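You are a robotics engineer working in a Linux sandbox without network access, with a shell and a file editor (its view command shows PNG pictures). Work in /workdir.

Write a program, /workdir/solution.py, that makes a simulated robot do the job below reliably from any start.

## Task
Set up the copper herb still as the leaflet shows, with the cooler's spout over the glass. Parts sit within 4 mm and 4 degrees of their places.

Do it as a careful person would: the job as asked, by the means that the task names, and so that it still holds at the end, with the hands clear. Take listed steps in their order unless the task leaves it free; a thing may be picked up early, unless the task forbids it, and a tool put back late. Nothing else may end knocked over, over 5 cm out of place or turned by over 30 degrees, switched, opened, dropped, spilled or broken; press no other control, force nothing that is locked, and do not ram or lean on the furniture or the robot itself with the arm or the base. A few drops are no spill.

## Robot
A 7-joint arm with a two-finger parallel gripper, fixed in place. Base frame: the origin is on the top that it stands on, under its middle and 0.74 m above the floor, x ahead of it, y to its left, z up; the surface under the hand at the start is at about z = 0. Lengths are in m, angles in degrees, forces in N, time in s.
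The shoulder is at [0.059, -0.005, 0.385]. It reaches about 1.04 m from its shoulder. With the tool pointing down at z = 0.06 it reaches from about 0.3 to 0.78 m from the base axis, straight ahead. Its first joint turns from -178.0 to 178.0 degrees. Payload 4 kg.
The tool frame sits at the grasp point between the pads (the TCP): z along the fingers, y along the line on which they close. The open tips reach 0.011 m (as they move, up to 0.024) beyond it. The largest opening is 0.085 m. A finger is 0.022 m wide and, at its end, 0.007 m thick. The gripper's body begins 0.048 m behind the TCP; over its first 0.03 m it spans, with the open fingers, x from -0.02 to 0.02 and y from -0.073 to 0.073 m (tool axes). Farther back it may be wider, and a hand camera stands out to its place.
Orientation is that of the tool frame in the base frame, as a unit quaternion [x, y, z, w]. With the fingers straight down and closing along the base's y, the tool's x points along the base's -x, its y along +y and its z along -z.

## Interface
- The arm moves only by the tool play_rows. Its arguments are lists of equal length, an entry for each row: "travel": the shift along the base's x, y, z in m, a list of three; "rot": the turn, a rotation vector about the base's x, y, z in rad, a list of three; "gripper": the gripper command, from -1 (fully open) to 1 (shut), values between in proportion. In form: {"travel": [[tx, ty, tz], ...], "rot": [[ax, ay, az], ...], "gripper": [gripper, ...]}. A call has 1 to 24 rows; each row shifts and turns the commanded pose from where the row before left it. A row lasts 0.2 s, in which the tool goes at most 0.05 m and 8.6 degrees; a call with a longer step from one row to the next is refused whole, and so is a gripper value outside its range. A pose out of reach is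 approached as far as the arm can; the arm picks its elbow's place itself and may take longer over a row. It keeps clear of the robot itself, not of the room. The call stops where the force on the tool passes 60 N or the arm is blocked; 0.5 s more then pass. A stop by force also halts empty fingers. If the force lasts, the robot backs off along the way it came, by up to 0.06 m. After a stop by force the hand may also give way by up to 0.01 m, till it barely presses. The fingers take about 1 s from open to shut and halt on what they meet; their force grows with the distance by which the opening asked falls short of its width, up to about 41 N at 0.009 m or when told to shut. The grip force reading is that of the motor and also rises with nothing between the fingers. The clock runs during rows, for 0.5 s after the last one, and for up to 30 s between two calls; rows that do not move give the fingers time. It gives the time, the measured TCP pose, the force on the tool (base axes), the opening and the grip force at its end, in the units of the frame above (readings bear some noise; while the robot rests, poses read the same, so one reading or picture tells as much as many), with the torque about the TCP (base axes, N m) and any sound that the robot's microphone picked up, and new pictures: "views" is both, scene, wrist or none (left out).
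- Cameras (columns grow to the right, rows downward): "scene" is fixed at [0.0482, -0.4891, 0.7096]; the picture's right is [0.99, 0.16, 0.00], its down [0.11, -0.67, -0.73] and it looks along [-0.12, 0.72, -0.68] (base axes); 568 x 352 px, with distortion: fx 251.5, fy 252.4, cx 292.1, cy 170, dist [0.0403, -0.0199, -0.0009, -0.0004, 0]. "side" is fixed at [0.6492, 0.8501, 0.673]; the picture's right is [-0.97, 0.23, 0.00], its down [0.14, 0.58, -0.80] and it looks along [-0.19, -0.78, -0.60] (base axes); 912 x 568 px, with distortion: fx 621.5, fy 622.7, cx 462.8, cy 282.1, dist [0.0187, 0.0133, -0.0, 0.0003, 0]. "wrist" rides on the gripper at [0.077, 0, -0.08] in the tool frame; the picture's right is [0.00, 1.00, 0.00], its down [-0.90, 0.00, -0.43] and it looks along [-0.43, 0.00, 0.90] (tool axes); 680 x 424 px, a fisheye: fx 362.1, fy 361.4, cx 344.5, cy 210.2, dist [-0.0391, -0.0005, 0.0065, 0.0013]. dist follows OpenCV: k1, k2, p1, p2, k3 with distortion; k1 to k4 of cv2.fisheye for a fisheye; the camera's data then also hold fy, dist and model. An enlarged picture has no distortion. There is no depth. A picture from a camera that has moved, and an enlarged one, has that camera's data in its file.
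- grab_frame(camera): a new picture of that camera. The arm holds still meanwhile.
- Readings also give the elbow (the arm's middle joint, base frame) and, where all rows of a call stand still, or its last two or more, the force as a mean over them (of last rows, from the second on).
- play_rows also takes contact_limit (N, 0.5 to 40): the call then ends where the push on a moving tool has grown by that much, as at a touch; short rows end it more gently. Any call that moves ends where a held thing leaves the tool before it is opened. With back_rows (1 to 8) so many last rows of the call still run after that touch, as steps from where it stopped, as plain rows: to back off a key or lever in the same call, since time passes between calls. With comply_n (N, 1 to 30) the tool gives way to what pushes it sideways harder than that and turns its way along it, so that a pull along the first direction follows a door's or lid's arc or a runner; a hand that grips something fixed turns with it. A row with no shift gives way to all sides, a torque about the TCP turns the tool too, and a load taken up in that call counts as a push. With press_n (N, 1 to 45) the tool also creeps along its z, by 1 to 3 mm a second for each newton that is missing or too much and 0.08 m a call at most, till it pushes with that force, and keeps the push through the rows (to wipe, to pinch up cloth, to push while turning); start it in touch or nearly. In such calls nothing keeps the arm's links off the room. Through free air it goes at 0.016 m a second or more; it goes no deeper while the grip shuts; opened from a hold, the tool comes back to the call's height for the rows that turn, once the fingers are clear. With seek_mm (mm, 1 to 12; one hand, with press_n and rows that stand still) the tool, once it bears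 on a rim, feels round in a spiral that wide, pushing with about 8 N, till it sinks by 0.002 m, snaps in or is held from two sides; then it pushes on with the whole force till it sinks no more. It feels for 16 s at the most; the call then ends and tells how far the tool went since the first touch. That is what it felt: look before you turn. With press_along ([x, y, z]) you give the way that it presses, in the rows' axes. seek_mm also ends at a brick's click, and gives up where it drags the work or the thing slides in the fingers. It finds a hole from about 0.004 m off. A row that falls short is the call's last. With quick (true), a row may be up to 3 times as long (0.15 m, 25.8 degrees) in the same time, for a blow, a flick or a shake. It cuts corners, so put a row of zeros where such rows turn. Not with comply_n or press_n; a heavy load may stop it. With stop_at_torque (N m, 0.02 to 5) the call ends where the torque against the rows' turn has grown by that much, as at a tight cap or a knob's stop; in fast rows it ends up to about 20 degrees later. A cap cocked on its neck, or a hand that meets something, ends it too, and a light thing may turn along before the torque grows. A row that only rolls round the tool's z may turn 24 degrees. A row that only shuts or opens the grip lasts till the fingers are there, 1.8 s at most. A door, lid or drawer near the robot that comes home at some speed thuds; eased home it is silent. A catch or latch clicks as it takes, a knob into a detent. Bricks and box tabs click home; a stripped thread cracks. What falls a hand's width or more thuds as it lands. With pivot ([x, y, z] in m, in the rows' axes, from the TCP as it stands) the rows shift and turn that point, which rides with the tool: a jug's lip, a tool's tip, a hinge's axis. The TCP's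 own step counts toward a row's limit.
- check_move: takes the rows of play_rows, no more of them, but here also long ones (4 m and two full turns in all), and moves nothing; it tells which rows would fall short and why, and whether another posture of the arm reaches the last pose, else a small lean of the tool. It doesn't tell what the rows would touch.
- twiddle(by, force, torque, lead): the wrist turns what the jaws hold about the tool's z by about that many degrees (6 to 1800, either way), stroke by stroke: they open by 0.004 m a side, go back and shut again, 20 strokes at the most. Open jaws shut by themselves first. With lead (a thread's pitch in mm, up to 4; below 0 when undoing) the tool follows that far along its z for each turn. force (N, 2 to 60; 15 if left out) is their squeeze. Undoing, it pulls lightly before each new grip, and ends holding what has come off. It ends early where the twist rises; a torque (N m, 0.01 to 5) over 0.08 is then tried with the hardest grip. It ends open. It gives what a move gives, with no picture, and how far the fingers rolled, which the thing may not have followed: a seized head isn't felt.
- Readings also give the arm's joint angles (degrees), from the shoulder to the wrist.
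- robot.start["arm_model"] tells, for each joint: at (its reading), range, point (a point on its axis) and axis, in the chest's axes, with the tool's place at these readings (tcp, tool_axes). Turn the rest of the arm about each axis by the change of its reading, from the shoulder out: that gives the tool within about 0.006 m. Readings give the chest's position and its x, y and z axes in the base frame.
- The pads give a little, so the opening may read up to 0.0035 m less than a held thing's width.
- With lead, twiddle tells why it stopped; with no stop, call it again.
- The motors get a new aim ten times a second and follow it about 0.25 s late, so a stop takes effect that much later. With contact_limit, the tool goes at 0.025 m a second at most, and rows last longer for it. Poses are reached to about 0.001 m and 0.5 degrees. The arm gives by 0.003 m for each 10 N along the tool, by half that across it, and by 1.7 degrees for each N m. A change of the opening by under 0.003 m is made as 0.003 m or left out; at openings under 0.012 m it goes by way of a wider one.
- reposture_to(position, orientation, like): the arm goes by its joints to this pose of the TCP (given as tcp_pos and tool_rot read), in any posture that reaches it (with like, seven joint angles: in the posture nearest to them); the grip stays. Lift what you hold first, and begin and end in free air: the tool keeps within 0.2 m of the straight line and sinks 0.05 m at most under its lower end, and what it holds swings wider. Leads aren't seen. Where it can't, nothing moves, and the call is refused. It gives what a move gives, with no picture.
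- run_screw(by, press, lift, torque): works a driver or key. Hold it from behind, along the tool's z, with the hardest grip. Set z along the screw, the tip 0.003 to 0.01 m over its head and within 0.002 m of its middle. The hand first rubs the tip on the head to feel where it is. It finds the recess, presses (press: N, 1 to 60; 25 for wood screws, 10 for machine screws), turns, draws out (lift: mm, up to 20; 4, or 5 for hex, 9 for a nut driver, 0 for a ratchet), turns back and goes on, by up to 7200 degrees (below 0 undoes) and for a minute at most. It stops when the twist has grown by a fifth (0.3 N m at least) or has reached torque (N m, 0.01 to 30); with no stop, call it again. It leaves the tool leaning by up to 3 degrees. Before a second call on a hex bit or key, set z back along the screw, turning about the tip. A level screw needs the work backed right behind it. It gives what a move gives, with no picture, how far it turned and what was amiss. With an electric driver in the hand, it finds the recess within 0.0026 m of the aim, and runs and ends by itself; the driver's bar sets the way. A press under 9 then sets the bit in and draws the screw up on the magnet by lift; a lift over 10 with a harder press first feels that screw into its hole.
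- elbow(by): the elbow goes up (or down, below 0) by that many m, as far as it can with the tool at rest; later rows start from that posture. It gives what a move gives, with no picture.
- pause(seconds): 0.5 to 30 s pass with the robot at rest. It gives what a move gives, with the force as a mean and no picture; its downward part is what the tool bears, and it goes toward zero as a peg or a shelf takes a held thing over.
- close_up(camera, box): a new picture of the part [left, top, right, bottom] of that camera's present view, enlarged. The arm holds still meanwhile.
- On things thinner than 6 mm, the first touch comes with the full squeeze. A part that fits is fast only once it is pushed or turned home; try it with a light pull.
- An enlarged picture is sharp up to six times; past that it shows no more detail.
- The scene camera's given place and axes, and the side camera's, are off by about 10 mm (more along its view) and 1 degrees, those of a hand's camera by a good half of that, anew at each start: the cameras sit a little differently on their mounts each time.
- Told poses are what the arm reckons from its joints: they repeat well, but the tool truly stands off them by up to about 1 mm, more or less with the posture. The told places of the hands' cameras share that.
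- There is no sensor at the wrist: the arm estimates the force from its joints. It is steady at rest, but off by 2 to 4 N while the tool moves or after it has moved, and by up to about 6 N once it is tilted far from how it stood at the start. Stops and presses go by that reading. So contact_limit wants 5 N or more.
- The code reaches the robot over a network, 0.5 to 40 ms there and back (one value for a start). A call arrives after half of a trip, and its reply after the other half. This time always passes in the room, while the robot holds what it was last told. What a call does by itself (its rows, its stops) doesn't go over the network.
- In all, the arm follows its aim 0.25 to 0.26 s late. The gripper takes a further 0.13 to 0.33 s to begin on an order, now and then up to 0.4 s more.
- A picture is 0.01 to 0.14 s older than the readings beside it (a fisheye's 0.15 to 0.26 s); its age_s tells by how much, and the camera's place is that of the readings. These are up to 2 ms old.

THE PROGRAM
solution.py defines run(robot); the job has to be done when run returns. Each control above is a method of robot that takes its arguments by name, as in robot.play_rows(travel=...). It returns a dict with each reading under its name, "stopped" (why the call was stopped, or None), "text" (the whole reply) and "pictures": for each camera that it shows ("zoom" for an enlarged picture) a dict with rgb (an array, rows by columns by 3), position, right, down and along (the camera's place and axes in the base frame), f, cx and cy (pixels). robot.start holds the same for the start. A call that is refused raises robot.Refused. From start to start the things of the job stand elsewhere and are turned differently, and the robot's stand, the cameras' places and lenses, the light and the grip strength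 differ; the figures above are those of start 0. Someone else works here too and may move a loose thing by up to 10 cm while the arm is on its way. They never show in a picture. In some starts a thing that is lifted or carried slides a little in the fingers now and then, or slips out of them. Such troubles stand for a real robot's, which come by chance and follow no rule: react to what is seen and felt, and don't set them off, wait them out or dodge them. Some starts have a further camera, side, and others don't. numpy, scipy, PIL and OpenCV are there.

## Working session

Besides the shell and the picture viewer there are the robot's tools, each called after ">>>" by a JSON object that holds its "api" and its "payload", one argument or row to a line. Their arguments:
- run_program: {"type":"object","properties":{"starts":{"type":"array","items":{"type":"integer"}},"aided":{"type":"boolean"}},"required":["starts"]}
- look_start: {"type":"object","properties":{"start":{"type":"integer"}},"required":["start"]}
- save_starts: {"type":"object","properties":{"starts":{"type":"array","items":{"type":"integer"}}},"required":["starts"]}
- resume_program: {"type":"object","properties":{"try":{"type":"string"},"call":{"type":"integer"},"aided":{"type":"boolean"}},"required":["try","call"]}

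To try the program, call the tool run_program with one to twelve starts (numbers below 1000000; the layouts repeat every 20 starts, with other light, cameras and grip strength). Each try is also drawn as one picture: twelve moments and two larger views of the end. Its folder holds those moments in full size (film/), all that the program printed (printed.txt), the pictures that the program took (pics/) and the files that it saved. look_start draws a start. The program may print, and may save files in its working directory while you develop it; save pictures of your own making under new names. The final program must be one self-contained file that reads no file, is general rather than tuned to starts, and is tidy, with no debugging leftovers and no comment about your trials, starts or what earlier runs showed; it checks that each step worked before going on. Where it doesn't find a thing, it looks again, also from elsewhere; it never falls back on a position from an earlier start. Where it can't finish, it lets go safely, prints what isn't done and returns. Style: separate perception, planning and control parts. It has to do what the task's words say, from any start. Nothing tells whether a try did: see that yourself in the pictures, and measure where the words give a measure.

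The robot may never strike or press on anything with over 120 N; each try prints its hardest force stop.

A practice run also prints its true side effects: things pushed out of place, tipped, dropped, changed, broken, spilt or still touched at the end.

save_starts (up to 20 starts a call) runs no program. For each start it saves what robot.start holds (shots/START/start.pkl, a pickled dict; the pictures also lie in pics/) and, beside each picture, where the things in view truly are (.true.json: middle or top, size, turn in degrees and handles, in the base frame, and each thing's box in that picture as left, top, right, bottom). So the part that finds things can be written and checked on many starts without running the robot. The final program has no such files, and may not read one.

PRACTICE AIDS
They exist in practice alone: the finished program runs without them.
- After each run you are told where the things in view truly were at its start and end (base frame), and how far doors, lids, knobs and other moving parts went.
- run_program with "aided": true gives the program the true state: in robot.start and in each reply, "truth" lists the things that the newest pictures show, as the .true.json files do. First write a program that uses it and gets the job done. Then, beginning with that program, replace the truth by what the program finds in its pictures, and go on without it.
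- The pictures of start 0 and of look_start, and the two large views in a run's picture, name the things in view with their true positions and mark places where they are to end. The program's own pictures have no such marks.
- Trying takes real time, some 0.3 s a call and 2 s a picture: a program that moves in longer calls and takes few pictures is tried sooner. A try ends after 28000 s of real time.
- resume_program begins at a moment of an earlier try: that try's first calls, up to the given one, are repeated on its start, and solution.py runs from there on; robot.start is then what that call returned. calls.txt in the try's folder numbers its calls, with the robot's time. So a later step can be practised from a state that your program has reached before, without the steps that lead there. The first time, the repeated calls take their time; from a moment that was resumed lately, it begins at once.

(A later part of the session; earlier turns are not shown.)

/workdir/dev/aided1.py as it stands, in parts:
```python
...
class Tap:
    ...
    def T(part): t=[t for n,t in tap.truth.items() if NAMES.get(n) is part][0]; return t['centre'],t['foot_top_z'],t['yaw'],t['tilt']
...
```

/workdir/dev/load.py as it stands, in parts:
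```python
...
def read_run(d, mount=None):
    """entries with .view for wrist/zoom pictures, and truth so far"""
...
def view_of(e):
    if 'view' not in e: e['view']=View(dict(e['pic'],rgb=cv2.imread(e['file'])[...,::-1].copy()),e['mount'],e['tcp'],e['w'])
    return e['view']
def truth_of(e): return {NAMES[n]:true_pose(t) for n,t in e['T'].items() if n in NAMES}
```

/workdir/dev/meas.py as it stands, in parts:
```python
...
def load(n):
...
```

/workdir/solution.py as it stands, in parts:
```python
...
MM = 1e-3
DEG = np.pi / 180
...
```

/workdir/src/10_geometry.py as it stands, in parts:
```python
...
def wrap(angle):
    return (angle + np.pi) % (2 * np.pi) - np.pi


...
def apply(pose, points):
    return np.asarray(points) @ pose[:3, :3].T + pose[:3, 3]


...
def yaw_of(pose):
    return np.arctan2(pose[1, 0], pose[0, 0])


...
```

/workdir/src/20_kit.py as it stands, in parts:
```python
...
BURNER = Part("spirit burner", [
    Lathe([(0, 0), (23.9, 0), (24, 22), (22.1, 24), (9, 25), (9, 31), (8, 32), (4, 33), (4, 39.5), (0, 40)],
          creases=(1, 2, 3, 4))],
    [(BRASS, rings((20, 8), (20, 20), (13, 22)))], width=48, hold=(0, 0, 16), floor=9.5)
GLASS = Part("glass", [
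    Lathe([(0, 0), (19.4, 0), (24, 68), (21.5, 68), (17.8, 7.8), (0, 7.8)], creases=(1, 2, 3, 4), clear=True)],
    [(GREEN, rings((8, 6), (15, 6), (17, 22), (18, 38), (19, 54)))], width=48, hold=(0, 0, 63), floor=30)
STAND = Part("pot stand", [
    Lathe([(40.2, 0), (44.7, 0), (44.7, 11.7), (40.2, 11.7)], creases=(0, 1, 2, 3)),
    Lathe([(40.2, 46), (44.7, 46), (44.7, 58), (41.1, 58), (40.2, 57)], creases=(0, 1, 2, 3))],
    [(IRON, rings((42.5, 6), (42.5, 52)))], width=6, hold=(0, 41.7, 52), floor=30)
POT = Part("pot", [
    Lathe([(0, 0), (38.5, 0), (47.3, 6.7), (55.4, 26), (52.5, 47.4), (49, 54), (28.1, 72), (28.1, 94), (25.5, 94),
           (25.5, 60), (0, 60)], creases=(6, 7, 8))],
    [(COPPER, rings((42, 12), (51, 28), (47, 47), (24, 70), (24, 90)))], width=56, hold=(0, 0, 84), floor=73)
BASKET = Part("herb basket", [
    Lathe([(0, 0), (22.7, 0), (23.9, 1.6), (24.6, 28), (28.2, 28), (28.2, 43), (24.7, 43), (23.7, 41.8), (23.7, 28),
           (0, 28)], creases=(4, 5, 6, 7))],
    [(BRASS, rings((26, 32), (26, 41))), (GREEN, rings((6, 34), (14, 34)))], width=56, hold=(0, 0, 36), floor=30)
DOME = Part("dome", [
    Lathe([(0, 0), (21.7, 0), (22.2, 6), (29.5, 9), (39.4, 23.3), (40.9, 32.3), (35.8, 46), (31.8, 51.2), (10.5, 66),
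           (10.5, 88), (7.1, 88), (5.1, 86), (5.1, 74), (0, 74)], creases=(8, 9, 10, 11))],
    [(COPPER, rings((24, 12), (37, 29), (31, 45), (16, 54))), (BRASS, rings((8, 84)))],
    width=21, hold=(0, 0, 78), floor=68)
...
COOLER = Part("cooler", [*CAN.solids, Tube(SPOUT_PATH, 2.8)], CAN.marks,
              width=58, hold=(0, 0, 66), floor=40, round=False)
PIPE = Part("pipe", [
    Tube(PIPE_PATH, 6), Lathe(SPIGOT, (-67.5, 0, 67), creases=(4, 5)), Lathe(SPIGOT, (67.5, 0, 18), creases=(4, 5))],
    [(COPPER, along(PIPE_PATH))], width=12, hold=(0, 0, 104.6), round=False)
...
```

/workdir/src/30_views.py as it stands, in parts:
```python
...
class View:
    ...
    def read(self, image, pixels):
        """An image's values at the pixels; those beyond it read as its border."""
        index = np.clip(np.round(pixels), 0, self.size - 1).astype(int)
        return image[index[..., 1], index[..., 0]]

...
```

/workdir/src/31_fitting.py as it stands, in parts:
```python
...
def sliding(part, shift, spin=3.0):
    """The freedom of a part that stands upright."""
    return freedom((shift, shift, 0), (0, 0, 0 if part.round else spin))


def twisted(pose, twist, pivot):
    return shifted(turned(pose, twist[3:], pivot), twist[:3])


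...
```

```bash
cd /workdir && cat dev/aided1.py dev/survey1.py dev/tap.py dev/load.py dev/t_det.py dev/t_show.py dev/t_clut.py
```

```text
import pickle
np.set_printoptions(precision=1,suppress=True,linewidth=200)
class Tap:
    """logs every call"""
    def __init__(s, robot): s.r=robot; s.start=robot.start; s.Refused=robot.Refused; s.log=[]; s.tag='start'; s.truth={}; s.last=robot.start; s.note('start',{},robot.start)
    def note(s,name,kw,r):
        if 'tcp_pos' in r: s.last=r
        for t in r.get('truth') or []: s.truth[t['name']]=t
        e={k:v for k,v in r.items() if k not in('pictures','arm_model')}; e.update(call=len(s.log),name=name,tag=s.tag,tcp=s.last['tcp_pos'],rot=s.last['tool_rot'],w=s.last['grip_width'],
            pics={c:{k:v for k,v in p.items() if k!='rgb'} for c,p in (r.get('pictures') or {}).items()}); s.log.append(e)
    def __getattr__(s,name):
        def f(**kw):
            r=getattr(s.r,name)(**kw); s.note(name,kw,r); return r
        return f
NAMES={'still base':BASE,'spirit burner':BURNER,'liqueur glass':GLASS,'iron pot stand':STAND,'copper still pot':POT,'herb basket':BASKET,'copper onion dome':DOME,'copper cooler':COOLER,'swan neck pipe':PIPE,'pipe rest':REST}
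def true_pose(t):
    part=NAMES[t['name']]; p=upright(*t['centre'][:2],t['foot_top_z'][0]-part.skin[:,2].min(),t['yaw']*DEG)
    return p@upright({BASE:-.09,COOLER:-.0205}.get(part,0),0)
def run(robot):
    tap=Tap(robot)
    try: job(tap)
    finally: pickle.dump(tap.log,open('log.pkl','wb'))
def job(tap):
    arm=Arm(tap); pl=Planner(tap.start); K=pl.kinematics; first=View(tap.start['pictures']['wrist'],arm.mount,0)
    def P(): return {NAMES[n]:true_pose(t) for n,t in tap.truth.items() if n in NAMES}
    def T(part): t=[t for n,t in tap.truth.items() if NAMES.get(n) is part][0]; return t['centre'],t['foot_top_z'],t['yaw'],t['tilt']
    def rel(skip=None): return Relief([(k,v) for k,v in P().items() if k is not skip]+[(PEDESTAL,np.eye(4))])
    def show(tag): print('  ',tag,'#%d'%(len(tap.log)-1),'z %.1f'%(arm.pose[2,3]/MM),'F',arm.force,'w %.1f'%(arm.width/MM),arm.reply['gripper_force'],(arm.stopped or '')[:70],{k:v for k,v in arm.reply.items() if k not in ('stopped','text','time','tcp_pos','tool_rot','wrist_force','moment','grip_width','gripper_force','joint angles','elbow','pictures','truth','chest position','chest axes','mean force',"joints allow a turn about the tool's z of")} or '')
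    def go(goal,q=None,high=0.3):
        if q is None: q=K.postures([goal])[0][0]
        up=shifted(goal,max(high-goal[2,3],0)*EZ); a=shifted(arm.pose,max(high-arm.pose[2,3],0)*EZ)
        arm.follow(straight(arm.pose,a)+route(a,arm.joints[6],up,rel(),hand_points(WIDEST)))
        qq=K.approach(q[None],up[None],10)[0][0]
        if np.abs(arm.joints-qq).max()>28*DEG: arm.reposture(up,qq)
        if up[2,3]>goal[2,3]: arm.glide(goal)
    def zoom(tag,part,pose,pose2=None,pad=1.15):
        tap.tag=tag; first.told=arm.pose@Mount.NOMINAL; X=apply(pose,part.skin)
        if pose2 is not None: X=np.vstack([X,apply(pose2,part.skin[part.skin[:,2]<part.skin[:,2].min()+0.01]*[1.3,1.3,1])])
        u=np.clip(first.project(X),0,first.size); c=(u.min(0)+u.max(0))/2; h=max((u.max(0)-u.min(0)).max()/2*pad+14,57)
        arm.enlarged(np.r_[np.maximum(c-h,0),np.minimum(c+h,first.size)])
    def overview(): tap.pause(seconds=2); tap.tag='overview'; tap.grab_frame(camera='side' if 'side' in tap.start['pictures'] else 'scene'); arm.picture()
    sgn=-1 if arm.pose[1,3]>0 else 1
    for b,r,z,rho,p in [(sgn*b,.5,.38,0,30) for b in(-80,-40,0,40,80)]+[(sgn*b,.38,.38,rho,10) for b,rho in((60,90),(20,90),(-20,-90),(-60,-90))]:
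        go(polar_pose(r,b*DEG,z,rho*DEG,0,-p*DEG)); tap.tag='survey'; arm.picture()
    eyes=[]
    for k in range(3):
        g,q=pl.lookout(apply(P()[BASE],(0.095,0,0.04)),0.3,rel(),arm.joints,eyes); go(g,q); eyes.append((g@Mount.NOMINAL)[:3,3]); zoom('base',BASE,P()[BASE],pad=1)
    for part,(x,z) in ((BURNER,(0,15)),(GLASS,(202,15)),(STAND,(0,15)),(POT,(0,66)),(BASKET,(0,132)),(DOME,(0,166)),(COOLER,(135,100.4)),(PIPE,(67.5,175))):
        def target():
            p=P(); t=p[BASE]@upright(x*MM,0,z*MM)
            if part in(POT,BASKET,DOME): t[:2,3]=p[{POT:STAND,BASKET:POT,DOME:BASKET}[part]][:2,3]
            if part is PIPE: a,b=p[DOME][:3,3],p[COOLER][:3,3]; t=upright(*(a+b)[:2]/2,z*MM,np.arctan2(*(b-a)[1::-1]))
            return t
        def lost(where):
            if arm.width>0.003 and not arm.stopped: return False
            w=arm.width; print('LOST',part.name,where,arm.stopped,arm.pose[:3,3]/MM,w); overview(); print('    at',T(part),'from',here[:3,3]/MM); arm.jaws(WIDEST); arm.glide(shifted(arm.pose,0.08*EZ)); return True
        for k in range(5):
            if T(part)[3]>10: print('TIPPED',T(part)); return
            here=P()[part]; plan=pl.transfer(part,here,target(),rel(part),arm.joints)
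            arm.asked=opening_for(part); go(backed(plan.pick,pl.HOVER),plan.posture,0.27); tap.tag='hover '+part.name; arm.picture(); stage='hover'
            if gap_between(here,P()[part])[0]<0.002:
                zoom('hover '+part.name,part,here); arm.glide(plan.pick,0.015); zoom('open '+part.name,part,here); stage='down'
                if gap_between(here,P()[part])[0]>0.002: arm.glide(backed(arm.pose,0.09))
            if gap_between(here,P()[part])[0]>0.002:
                overview(); print('MOVED',part.name,stage,(P()[part]-here)[:3,3]/MM,T(part),yaw_of(here)/DEG); continue
            arm.jaws(0)
            if lost('shut'): continue
            zoom('shut '+part.name,part,here); held=inverse(arm.pose)@here; h0=inverse(arm.pose)@P()[part]
            arm.glide(shifted(arm.pose,pl.LIFT*EZ),0.01)
            if lost('lift'): continue
            zoom('lift '+part.name,part,arm.pose@held); h1=inverse(arm.pose)@P()[part]
            place=plan.place@inverse(plan.pick)@here@inverse(held); above=shifted(place,pl.LIFT*EZ)
            arm.follow(route(arm.pose,arm.joints[6],above,rel(part),pl.load_points(part,held)))
            if lost('carry'): continue
            zoom('above '+part.name,part,arm.pose@held,target()); now=P()[part]; h2=inverse(arm.pose)@now
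            if max(gap_between(h0,h1)[0],gap_between(h0,h2)[0])>0.0025 or T(part)[3]>1: print('SLIDE',part.name,(h1-h0)[:3,3]/MM,(h2-h0)[:3,3]/MM,T(part)[3],gap_between(h0,h2)[1]/DEG)
            d=target()[:3,3]-now[:3,3]; goal=shifted(arm.pose,d)
            arm.glide(shifted(goal,0.02*EZ),0.01)
            if lost('near'): continue
            arm.glide(shifted(goal,-0.012*EZ),0.0015,contact_limit=6); err=(arm.pose[:3,3]-goal[:3,3])/MM; tap.tag='touch '+part.name
            if abs(err[2])>1.5 or not arm.stopped or 'force' not in arm.stopped: show('TOUCH '+part.name+str(err))
            arm.jaws(part.width+0.016); arm.glide(backed(arm.pose,0.08),0.015); zoom('done '+part.name,part,target(),target())
            if gap_between(P()[part],target())[0]>0.002 or T(part)[3]>0: print('END',part.name,T(part),(P()[part]-target())[:3,3]/MM)
            break
    c=target()[:3,3]
    for rho in (-90,0,90):
        g=polar_pose(*polar_of(pose_of(c,DOWN))[:2],0.42,rho*DEG,0,10*DEG); g=shifted(g,0.12*unit(g[:3,0]*[1,1,0])); go(g,high=0.4); tap.tag='end'; arm.enlarged([150,0,540,390])
def run(robot):
    tap=Tap(robot)
    try: job(tap)
    finally: pickle.dump(tap.log,open('log.pkl','wb'))
def job(tap):
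    arm=Arm(tap); pl=Planner(tap.start); K=pl.kinematics
    def P(): return {NAMES[n]:true_pose(t) for n,t in tap.truth.items() if n in NAMES}
    def rel(skip=None): return Relief([(k,v) for k,v in P().items() if k is not skip]+[(PEDESTAL,np.eye(4))])
    def go(goal,q=None,high=0.32):
        if q is None: q=K.postures([goal])[0][0]
        up=shifted(goal,max(high-goal[2,3],0)*EZ); a=shifted(arm.pose,max(high-arm.pose[2,3],0)*EZ)
        if not arm.follow(straight(arm.pose,a)+route(a,arm.joints[6],up,rel(),hand_points(WIDEST))): print('stopped',arm.stopped)
        qq=K.approach(q[None],up[None],10)[0][0]
        if np.abs(arm.joints-qq).max()>28*DEG: arm.reposture(up,qq)
        if up[2,3]>goal[2,3]: arm.glide(goal)
    views=[arm.first_view]
    pending=[polar_pose(.33,b*DEG,.36,(40 if k%2 else -40)*DEG,0,-15*DEG) for k,b in enumerate(range(-90,91,30))]+[polar_pose(.58,b*DEG,.34,0,0,-35*DEG) for b in range(-75,76,25)]
    while True:
        top=cv2.erode(table_top(views),disc(8))
        ok=[k for k,p in enumerate(pending) if top[Grid.cells(p[:3,3])]]
        if not ok: break
        g=pending.pop(min(ok,key=lambda k:gap_between(arm.pose,pending[k])[0])); go(g); tap.tag='survey'; views.append(arm.picture())
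    print(len(views),'views')
    eyes=[]
    for k in range(3):
        g,q=pl.lookout(apply(P()[BASE],(0.095,0,0.04)),0.32,rel(),arm.joints,eyes); go(g,q); eyes.append((g@Camera.NOMINAL)[:3,3]); tap.tag='base'; arm.close_up(apply(P()[BASE],BASE.skin))

import pickle
np.set_printoptions(precision=1,suppress=True,linewidth=200)
class Tap:
    """logs every call"""
    def __init__(s, robot): s.r=robot; s.start=robot.start; s.Refused=robot.Refused; s.log=[]; s.tag='start'; s.truth={}; s.last=robot.start; s.note('start',{},robot.start)
    def note(s,name,kw,r):
        if 'tcp_pos' in r: s.last=r
        for t in r.get('truth') or []: s.truth[t['name']]=t
        e={k:v for k,v in r.items() if k not in('pictures','arm_model')}; e.update(call=len(s.log),name=name,tag=s.tag,tcp=s.last['tcp_pos'],rot=s.last['tool_rot'],w=s.last['grip_width'],
            pics={c:{k:v for k,v in p.items() if k!='rgb'} for c,p in (r.get('pictures') or {}).items()}); s.log.append(e)
    def __getattr__(s,name):
        def f(**kw):
            r=getattr(s.r,name)(**kw); s.note(name,kw,r); return r
        return f
NAMES={'still base':BASE,'spirit burner':BURNER,'liqueur glass':GLASS,'iron pot stand':STAND,'copper still pot':POT,'herb basket':BASKET,'copper onion dome':DOME,'copper cooler':COOLER,'swan neck pipe':PIPE,'pipe rest':REST}
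def true_pose(t):
    part=NAMES[t['name']]; p=upright(*t['centre'][:2],t['foot_top_z'][0]-part.skin[:,2].min(),t['yaw']*DEG)
    return p@upright({BASE:-.09,COOLER:-.0205}.get(part,0),0)
import glob, pickle, sys, json, time, os
for f in sorted(glob.glob('/workdir/src/[1-5]*.py')): exec(compile(open(f).read(),f,'exec'))
sys.path.insert(0,'/workdir/dev'); from mont import montage
np.set_printoptions(precision=2,suppress=True,linewidth=200)
NAMES={'still base':BASE,'spirit burner':BURNER,'liqueur glass':GLASS,'iron pot stand':STAND,'copper still pot':POT,'herb basket':BASKET,'copper onion dome':DOME,'copper cooler':COOLER,'swan neck pipe':PIPE,'pipe rest':REST}
def true_pose(t):
    part=NAMES[t['name']]; p=upright(*t['centre'][:2],t['foot_top_z'][0]-part.skin[:,2].min(),t['yaw']*DEG)
    return p@upright({BASE:-.09,COOLER:-.0205}.get(part,0),0)
def layout(s):
    th={}
    for c in ('scene','side','wrist'):
        for t in json.load(open(f'/workdir/shots/{s%20}/pics/000_{c}.true.json'))['things']:
            if t['name'] in NAMES: th[NAMES[t['name']]]=true_pose(t)
    return th
def read_run(d, mount=None):
    """entries with .view for wrist/zoom pictures, and truth so far"""
    L=pickle.load(open(f'{d}/log.pkl','rb')); mount=mount or Camera(cv2.imread(f'{d}/pics/000_wrist.png')[...,::-1]); T={}; out=[]
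    files={c:sorted(glob.glob(f'{d}/pics/*_{c}.png')) for c in('wrist','zoom')}; n={c:0 for c in files}
    for e in L:
        for t in e.get('truth') or []: T[t['name']]=t
        for c,p in e['pics'].items():
            if c in files:
                f=files[c][n[c]]; n[c]+=1; out.append(dict(e,cam=c,file=f,pic=p,T=dict(T),mount=mount))
    return out,mount
def view_of(e):
    if 'view' not in e: e['view']=View(dict(e['pic'],rgb=cv2.imread(e['file'])[...,::-1].copy()),e['mount'],e['tcp'],e['w'])
    return e['view']
def truth_of(e): return {NAMES[n]:true_pose(t) for n,t in e['T'].items() if n in NAMES}
exec(open('/workdir/dev/load.py').read())
DEBUG=bool(os.environ.get('D'))
def err(p,a,b): return np.r_[(apply(a,p.centre)-apply(b,p.centre))[:2]/MM,0 if p.round else wrap(yaw_of(a)-yaw_of(b))/DEG].round(1)
for d in sys.argv[1:]:
    E,m=read_run(d); E=[e for e in E if e['tag'] in('start','survey','base')]; V=[view_of(e) for e in E if e['cam']=='wrist']; Z=[view_of(e) for e in E if e['cam']=='zoom']; T=truth_of(E[-1]); t=time.time()
    top=table_top(V); P={PEDESTAL:np.eye(4)}; b=Evidence(V,[(PEDESTAL.solids,np.eye(4))]).likely_poses(BASE,standing(BASE),top,1)[0][1]
    P[BASE]=calibrate(V+Z,m,b); out=[]
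    for p in (POT,DOME,COOLER,PIPE,STAND,BASKET,BURNER,GLASS):
        s=find(p,V,top,list(P.items()))
        if not s: out.append(p.name+' NONE'); continue
        P[p]=s.pose; out.append('%s%s %.2f %.2f'%(p.name[-4:],'' if alike(p,s.pose,T[p],5*MM,6*DEG) else ' WRONG',s.edges,s.colour))
    np.save(d+'/cal.npy',m.pose); del P[PEDESTAL]
    print(d[5:],'|'.join(out),'maxerr',np.abs([err(p,P[p],T[p]) for p in P]).max(0),round(time.time()-t),flush=True)
exec(open('/workdir/dev/load.py').read())
E,m=read_run(sys.argv[1]); S=[e for e in E if e['cam']==sys.argv[2] and any(e['tag'].startswith(t) for t in sys.argv[5:])]
S.sort(key=lambda e:[e['tag'].startswith(t) for t in sys.argv[5:]].index(True))
cv2.imwrite('v/a.jpg',montage([cv2.imread(e['file']) for e in S],int(sys.argv[3]),float(sys.argv[4]),[e['tag'] for e in S]),[1,90])
exec(open('/workdir/dev/load.py').read())
ims=[]
for d in sys.argv[1:]:
    E,m=read_run(d); m.pose=np.load(d+'/cal.npy'); V=[view_of(e) for e in E if e['cam']=='wrist']; T=truth_of(E[-1]); B=list(T.items())+[(PEDESTAL,np.eye(4))]; t=time.time()
    top=table_top(V); h=clutter_heights(V,B,top); im=cv2.applyColorMap((h/0.3*255).clip(0,255).astype(np.uint8),cv2.COLORMAP_JET); im[h==0]=255; im[Grid.heights(B)>0]//=2
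    cv2.drawContours(im,cv2.findContours(top,cv2.RETR_LIST,cv2.CHAIN_APPROX_NONE)[0],-1,(0,0,0),1)
    for n,t in E[-1]['T'].items():
        if n not in NAMES:
            X=apply(upright(*t['centre'],t['yaw']*DEG),np.array([(1,1,0),(1,-1,0),(-1,-1,0),(-1,1,0)])*t['size']/2); cv2.polylines(im,[np.int32(Grid.cells(X)[::-1]).T.copy()],True,(255,0,255))
    ims.append(im[::-1,::-1][20:290,30:430].copy())
cv2.imwrite('v/a.jpg',montage(ims,4,1.25,[d[-7:] for d in sys.argv[1:]]))
```

```bash
cd /workdir && D=1 python dev/t_det.py runs/010_start12; python dev/t_show.py runs/008_start5 zoom 8 0.36 hover open shut above done
```

```text
      pot [(np.float32(0.75), np.float64(0.54), 0.99), (np.float32(0.32), np.float64(0.22), 0.39), (np.float32(0.29), np.float64(0.19), 0.78), (np.float32(0.29), np.float64(0.2), 0.41)]
      dome [(np.float32(0.88), np.float64(0.53), 0.89), (np.float32(0.62), np.float64(0.31), 0.72), (np.float32(0.5), np.float64(0.24), 0.72), (np.float32(0.47), np.float64(0.3), 0.53)]
      cooler [(np.float32(0.33), np.float64(0.42), 0.96), (np.float32(0.11), np.float64(0.18), 0.27), (np.float32(0.1), np.float64(0.22), 0.53)]
      spout 0.7608608265208382
      pipe [(np.float32(0.72), np.float64(0.56), 0.94), (np.float32(0.39), np.float64(0.22), 0.38), (np.float32(0.36), np.float64(0.35), 0.73), (np.float32(0.35), np.float64(0.24), 0.38)]
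      pot stand [(np.float32(0.53), np.float64(0.48), 0.94), (np.float32(0.19), np.float64(0.19), 0.21), (np.float32(0.18), np.float64(0.19), 0.23), (np.float32(0.15), np.float64(0.18), 0.21)]
      herb basket [(np.float32(1.15), np.float64(0.51), 0.76), (np.float32(0.4), np.float64(0.26), 0.38), (np.float32(0.28), np.float64(0.19), 0.0), (np.float32(0.19), np.float64(0.25), 0.21)]
      spirit burner [(np.float32(0.77), np.float64(0.55), 0.93), (np.float32(0.2), np.float64(0.25), 0.02), (np.float32(0.19), np.float64(0.26), 0.02), (np.float32(0.18), np.float64(0.22), 0.0)]
      glass [(np.float32(0.72), np.float64(0.26), 0.8), (np.float32(0.42), np.float64(0.24), 0.66), (np.float32(0.29), np.float64(0.24), 0.34), (np.float32(0.23), np.float64(0.14), 0.22)]
010_start12 pot 0.54 0.99|dome 0.53 0.89|oler 0.44 0.96|pipe 0.56 0.94|tand 0.48 0.94|sket 0.51 0.76|rner 0.55 0.93|glass NONE maxerr [0.7 0.8 2.1] 10
```

View /workdir/v/a.jpg

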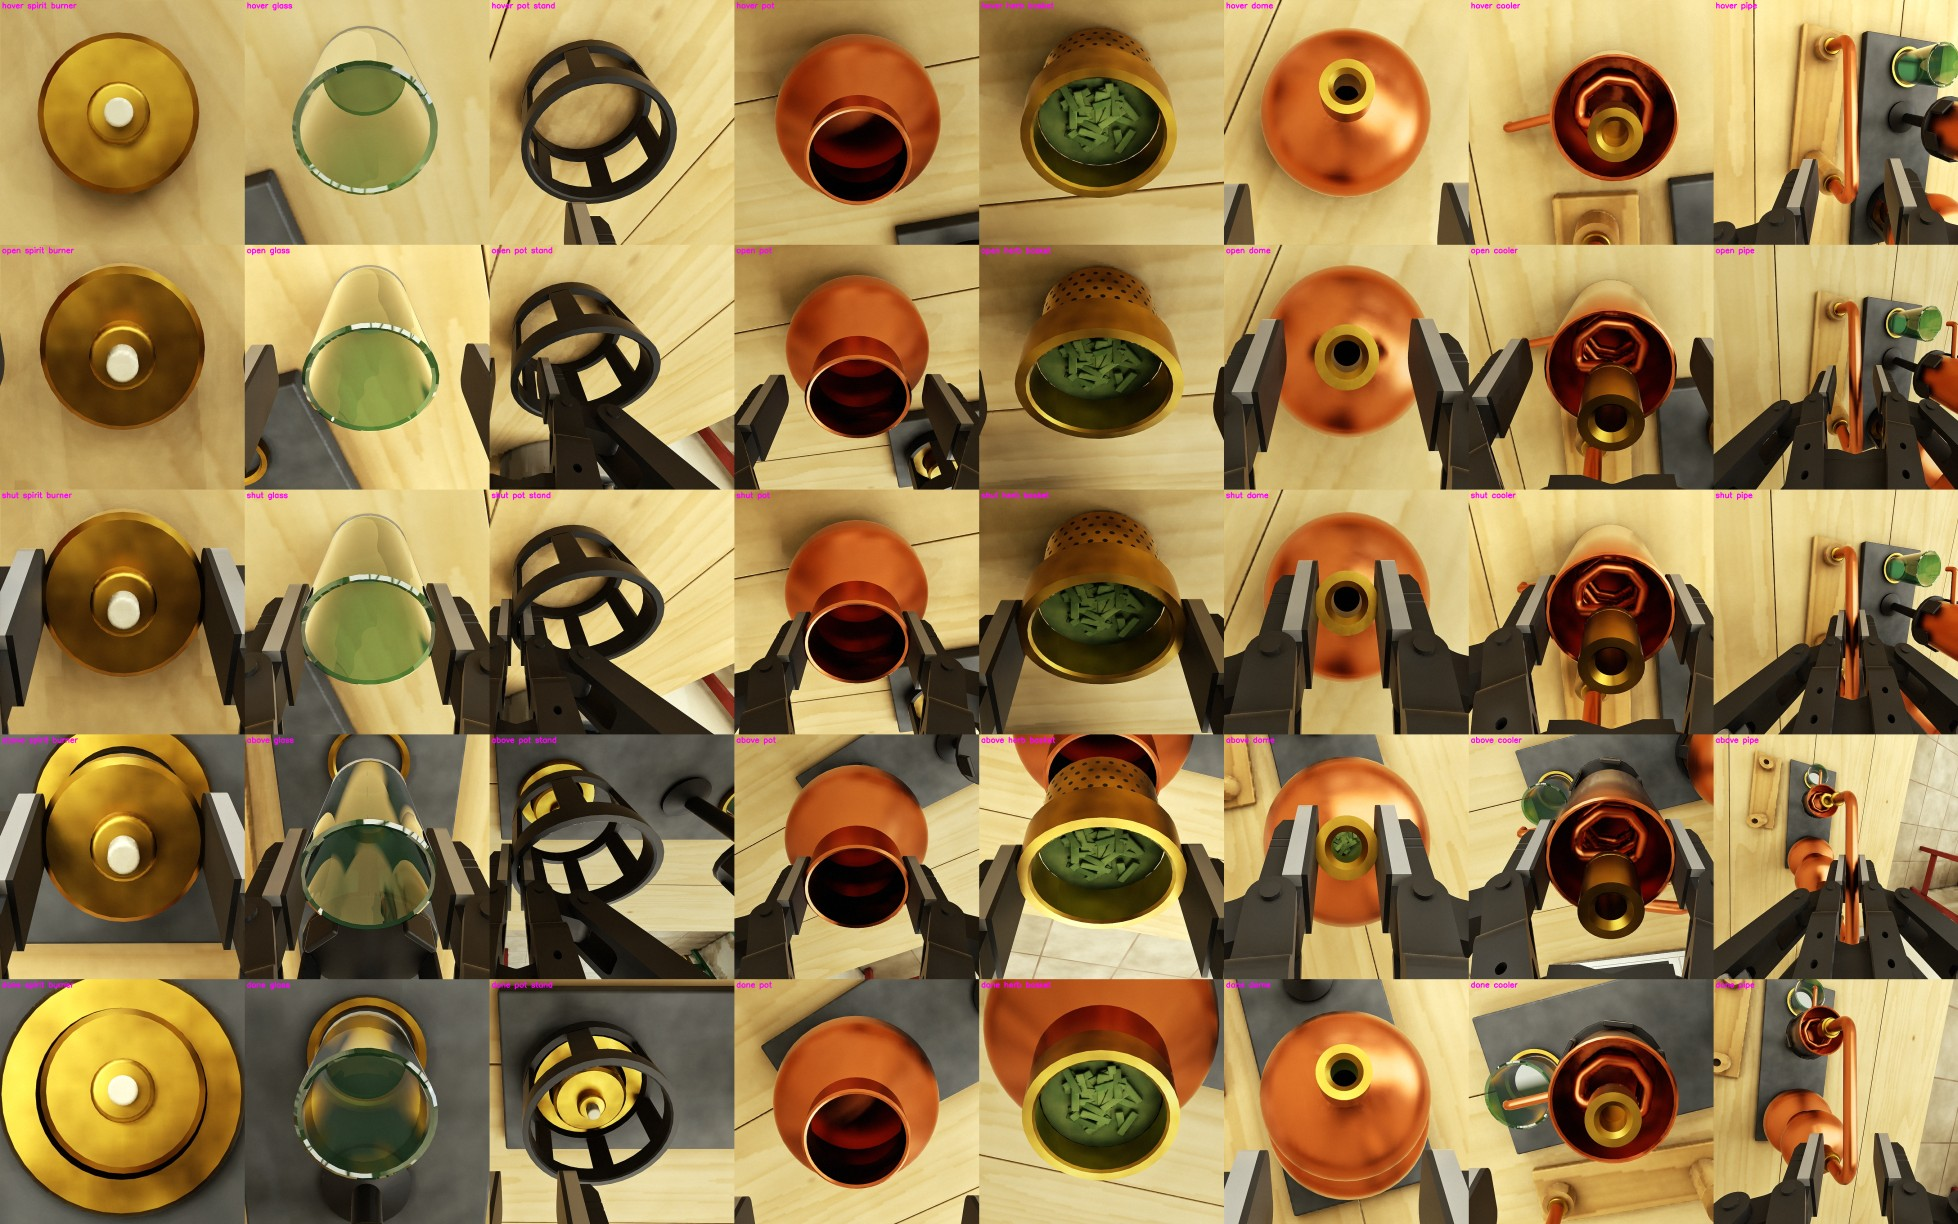

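View /workdir/start0/pics/000_side.png

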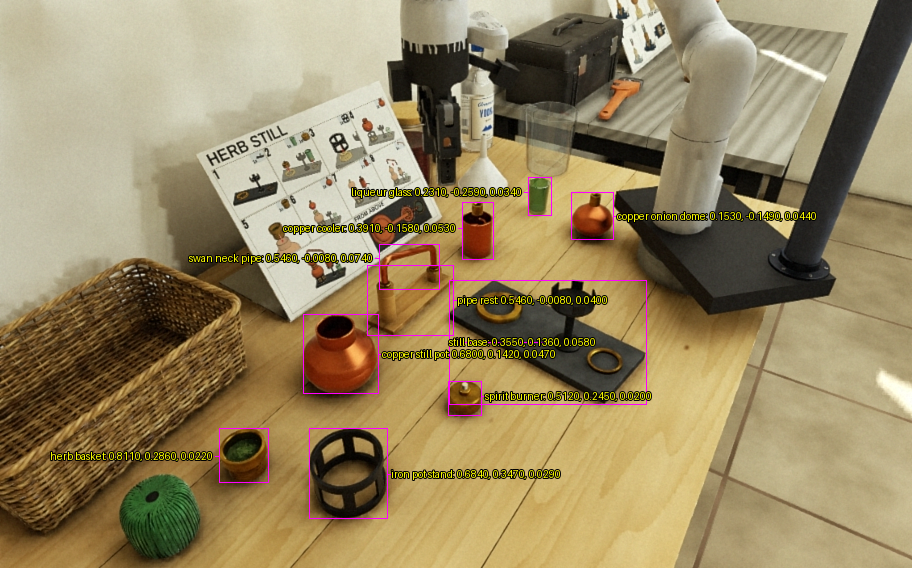

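```bash
cd /workdir && cat > dev/t_fit.py <<'EOF'
exec(open('/workdir/dev/load.py').read())
from collections import defaultdict
PARTS=(BURNER,GLASS,STAND,POT,BASKET,DOME,COOLER,PIPE); BY={p.name:p for p in PARTS}
R=defaultdict(list); rng=np.random.default_rng(0)
def err(p,a,b): return np.r_[(apply(a,p.centre)-apply(b,p.centre))/MM,0 if p.round else wrap(yaw_of(a)-yaw_of(b))/DEG]
for d in sys.argv[2:]:
    E,m=read_run(d); m.pose=np.load(d+'/cal.npy')
    for e in E:
        if e['cam']!='zoom' or ' ' not in e['tag']: continue
        st,n=e['tag'].split(' ',1); p=BY[n]; T=truth_of(e)
        if st not in sys.argv[1].split(','): continue
        v=view_of(e); others=[(q.solids,T[q]) for q in T if q is not p]; t=time.time()
        sig={'hover':3,'open':1.5,'shut':1.5,'done':1.5}[st]
        tw=sliding(p,sig); g=twisted(T[p],rng.normal(0,0.7,len(tw))@tw,apply(T[p],p.centre))
        s=fit([v],p,g,tw,others); R[st,n].append(np.r_[err(p,s.pose,T[p]),s.edges,s.colour,s.points,time.time()-t]); del e['view']
for k in sorted(R):
    a=np.array(R[k]); print(k,len(a),'rms',np.sqrt((a[:,:4]**2).mean(0)),'max',np.abs(a[:,:4]).max(0),'edges',np.sort(a[:,4])[[0,1,2,-1]],'col',np.sort(a[:,5])[[0,1,2,-1]],a[:,6].min(),a[:,7].mean().round(2))
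EOF
python dev/t_fit.py hover,open,shut,done runs/008_* runs/009_*
```

```text
('done', 'cooler') 10 rms [1.81 1.63 0.   1.04] max [4.05 2.75 0.   2.27] edges [0.57 0.59 0.63 0.89] col [0.74 0.77 0.8  0.88] 342.0 0.09
('done', 'dome') 10 rms [1.9  2.04 0.   0.  ] max [3.79 4.89 0.   0.  ] edges [0.54 0.62 0.67 0.79] col [0.79 0.8  0.81 0.93] 229.0 0.08
('done', 'glass') 12 rms [1.57 2.12 0.   0.  ] max [2.65 4.72 0.   0.  ] edges [0.58 0.59 0.6  0.82] col [0.43 0.51 0.64 0.91] 175.0 0.07
('done', 'herb basket') 11 rms [1.6  1.81 0.   0.  ] max [3.18 3.39 0.   0.  ] edges [0.56 0.68 0.79 0.87] col [0.6  0.66 0.66 0.85] 250.0 0.09
('done', 'pipe') 9 rms [1.47 1.69 0.   0.29] max [2.38 3.82 0.   0.57] edges [0.68 0.68 0.69 0.79] col [0.62 0.75 0.75 1.  ] 242.0 0.1
('done', 'pot') 11 rms [1.26 1.99 0.   0.  ] max [2.65 4.62 0.   0.  ] edges [0.47 0.53 0.59 0.87] col [0.79 0.87 0.87 0.99] 387.0 0.09
('done', 'pot stand') 12 rms [1.51 1.93 0.   0.  ] max [3.03 4.55 0.   0.  ] edges [0.52 0.57 0.62 0.78] col [0.93 0.96 0.97 1.  ] 593.0 0.14
('done', 'spirit burner') 11 rms [1.23 1.42 0.   0.  ] max [2.89 2.91 0.   0.  ] edges [0.45 0.68 0.69 0.87] col [0.5  0.75 0.78 1.  ] 180.0 0.07
('hover', 'cooler') 10 rms [1.38 1.45 0.   0.5 ] max [2.46 2.41 0.   1.28] edges [0.55 0.62 0.66 0.81] col [0.74 0.75 0.8  0.92] 383.0 0.11
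('hover', 'dome') 11 rms [1.89 1.31 0.   0.  ] max [3.95 2.76 0.   0.  ] edges [0.56 0.58 0.61 0.81] col [0.82 0.82 0.83 0.92] 235.0 0.08
('hover', 'glass') 12 rms [1.19 1.78 0.   0.  ] max [2.72 4.48 0.   0.  ] edges [0.49 0.55 0.57 0.76] col [0.24 0.42 0.51 0.98] 257.0 0.1
('hover', 'herb basket') 12 rms [1.76 1.26 0.   0.  ] max [3.66 1.97 0.   0.  ] edges [0.58 0.59 0.62 0.84] col [0.48 0.73 0.74 0.96] 281.0 0.1
('hover', 'pipe') 10 rms [1.41 1.73 0.   0.53] max [2.61 3.08 0.   1.04] edges [0.66 0.68 0.68 0.8 ] col [0.97 0.97 1.   1.  ] 244.0 0.11
('hover', 'pot') 12 rms [1.57 1.21 0.   0.  ] max [2.88 2.58 0.   0.  ] edges [0.52 0.55 0.57 0.8 ] col [0.81 0.81 0.89 1.  ] 387.0 0.11
('hover', 'pot stand') 12 rms [1.46 1.68 0.   0.  ] max [3.29 3.43 0.   0.  ] edges [0.47 0.57 0.62 0.8 ] col [0.7  0.93 0.93 1.  ] 725.0 0.18
('hover', 'spirit burner') 18 rms [1.61 1.7  0.   0.  ] max [3.26 4.23 0.   0.  ] edges [0.45 0.45 0.48 0.81] col [0.13 0.15 0.17 1.  ] 214.0 0.09
('open', 'cooler') 10 rms [1.68 1.99 0.   1.11] max [3.3  3.09 0.   2.54] edges [0.53 0.53 0.55 0.8 ] col [0.7  0.75 0.78 1.  ] 351.0 0.1
('open', 'dome') 11 rms [2.05 1.62 0.   0.  ] max [4.16 3.65 0.   0.  ] edges [0.49 0.53 0.57 0.8 ] col [0.8  0.83 0.83 1.  ] 153.0 0.07
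('open', 'glass') 12 rms [1.49 2.4  0.   0.  ] max [2.62 5.42 0.   0.  ] edges [0.49 0.53 0.53 0.68] col [0.28 0.3  0.51 1.  ] 325.0 0.09
('open', 'herb basket') 12 rms [1.63 1.81 0.   0.  ] max [2.48 3.83 0.   0.  ] edges [0.   0.57 0.61 0.84] col [0.   0.56 0.64 0.98] 0.0 0.09
('open', 'pipe') 10 rms [1.56 2.38 0.   0.53] max [2.52 4.8  0.   1.1 ] edges [0.63 0.63 0.69 0.78] col [0.96 0.98 0.98 1.  ] 222.0 0.11
('open', 'pot') 12 rms [1.75 2.23 0.   0.  ] max [3.37 4.22 0.   0.  ] edges [0.46 0.56 0.56 0.84] col [0.91 0.94 0.95 1.  ] 363.0 0.09
('open', 'pot stand') 12 rms [1.63 2.18 0.   0.  ] max [3.95 3.53 0.   0.  ] edges [0.37 0.45 0.47 0.77] col [0.57 0.87 0.88 1.  ] 591.0 0.12
('open', 'spirit burner') 18 rms [2.24 1.93 0.   0.  ] max [5.16 5.45 0.   0.  ] edges [0.   0.   0.43 0.83] col [0.   0.   0.06 0.96] 0.0 0.07
('shut', 'cooler') 10 rms [1.61 2.44 0.   1.25] max [3.99 5.04 0.   2.29] edges [0.51 0.52 0.56 0.74] col [0.68 0.79 0.8  1.  ] 277.0 0.09
('shut', 'dome') 11 rms [1.9  1.45 0.   0.  ] max [3.27 3.89 0.   0.  ] edges [0.47 0.5  0.5  0.78] col [0.7  0.78 0.79 0.99] 131.0 0.07
('shut', 'glass') 12 rms [2.16 2.07 0.   0.  ] max [4.93 4.04 0.   0.  ] edges [0.33 0.44 0.5  0.66] col [0.28 0.28 0.52 0.98] 249.0 0.07
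('shut', 'herb basket') 11 rms [2.01 2.02 0.   0.  ] max [3.18 3.96 0.   0.  ] edges [0.57 0.6  0.63 0.85] col [0.55 0.57 0.64 0.97] 265.0 0.08
('shut', 'pipe') 10 rms [1.8  1.42 0.   0.89] max [3.13 2.81 0.   1.99] edges [0.57 0.66 0.72 0.77] col [0.97 0.97 1.   1.  ] 115.0 0.08
('shut', 'pot') 12 rms [1.53 2.01 0.   0.  ] max [3.77 3.82 0.   0.  ] edges [0.42 0.46 0.54 0.82] col [0.93 0.94 0.95 1.  ] 274.0 0.08
('shut', 'pot stand') 12 rms [1.17 2.23 0.   0.  ] max [2.68 3.83 0.   0.  ] edges [0.45 0.45 0.48 0.78] col [0.92 0.92 0.92 1.  ] 478.0 0.11
('shut', 'spirit burner') 11 rms [1.89 1.27 0.   0.  ] max [3.72 2.35 0.   0.  ] edges [0.39 0.46 0.59 0.81] col [0.45 0.54 0.57 0.96] 155.0 0.07
```

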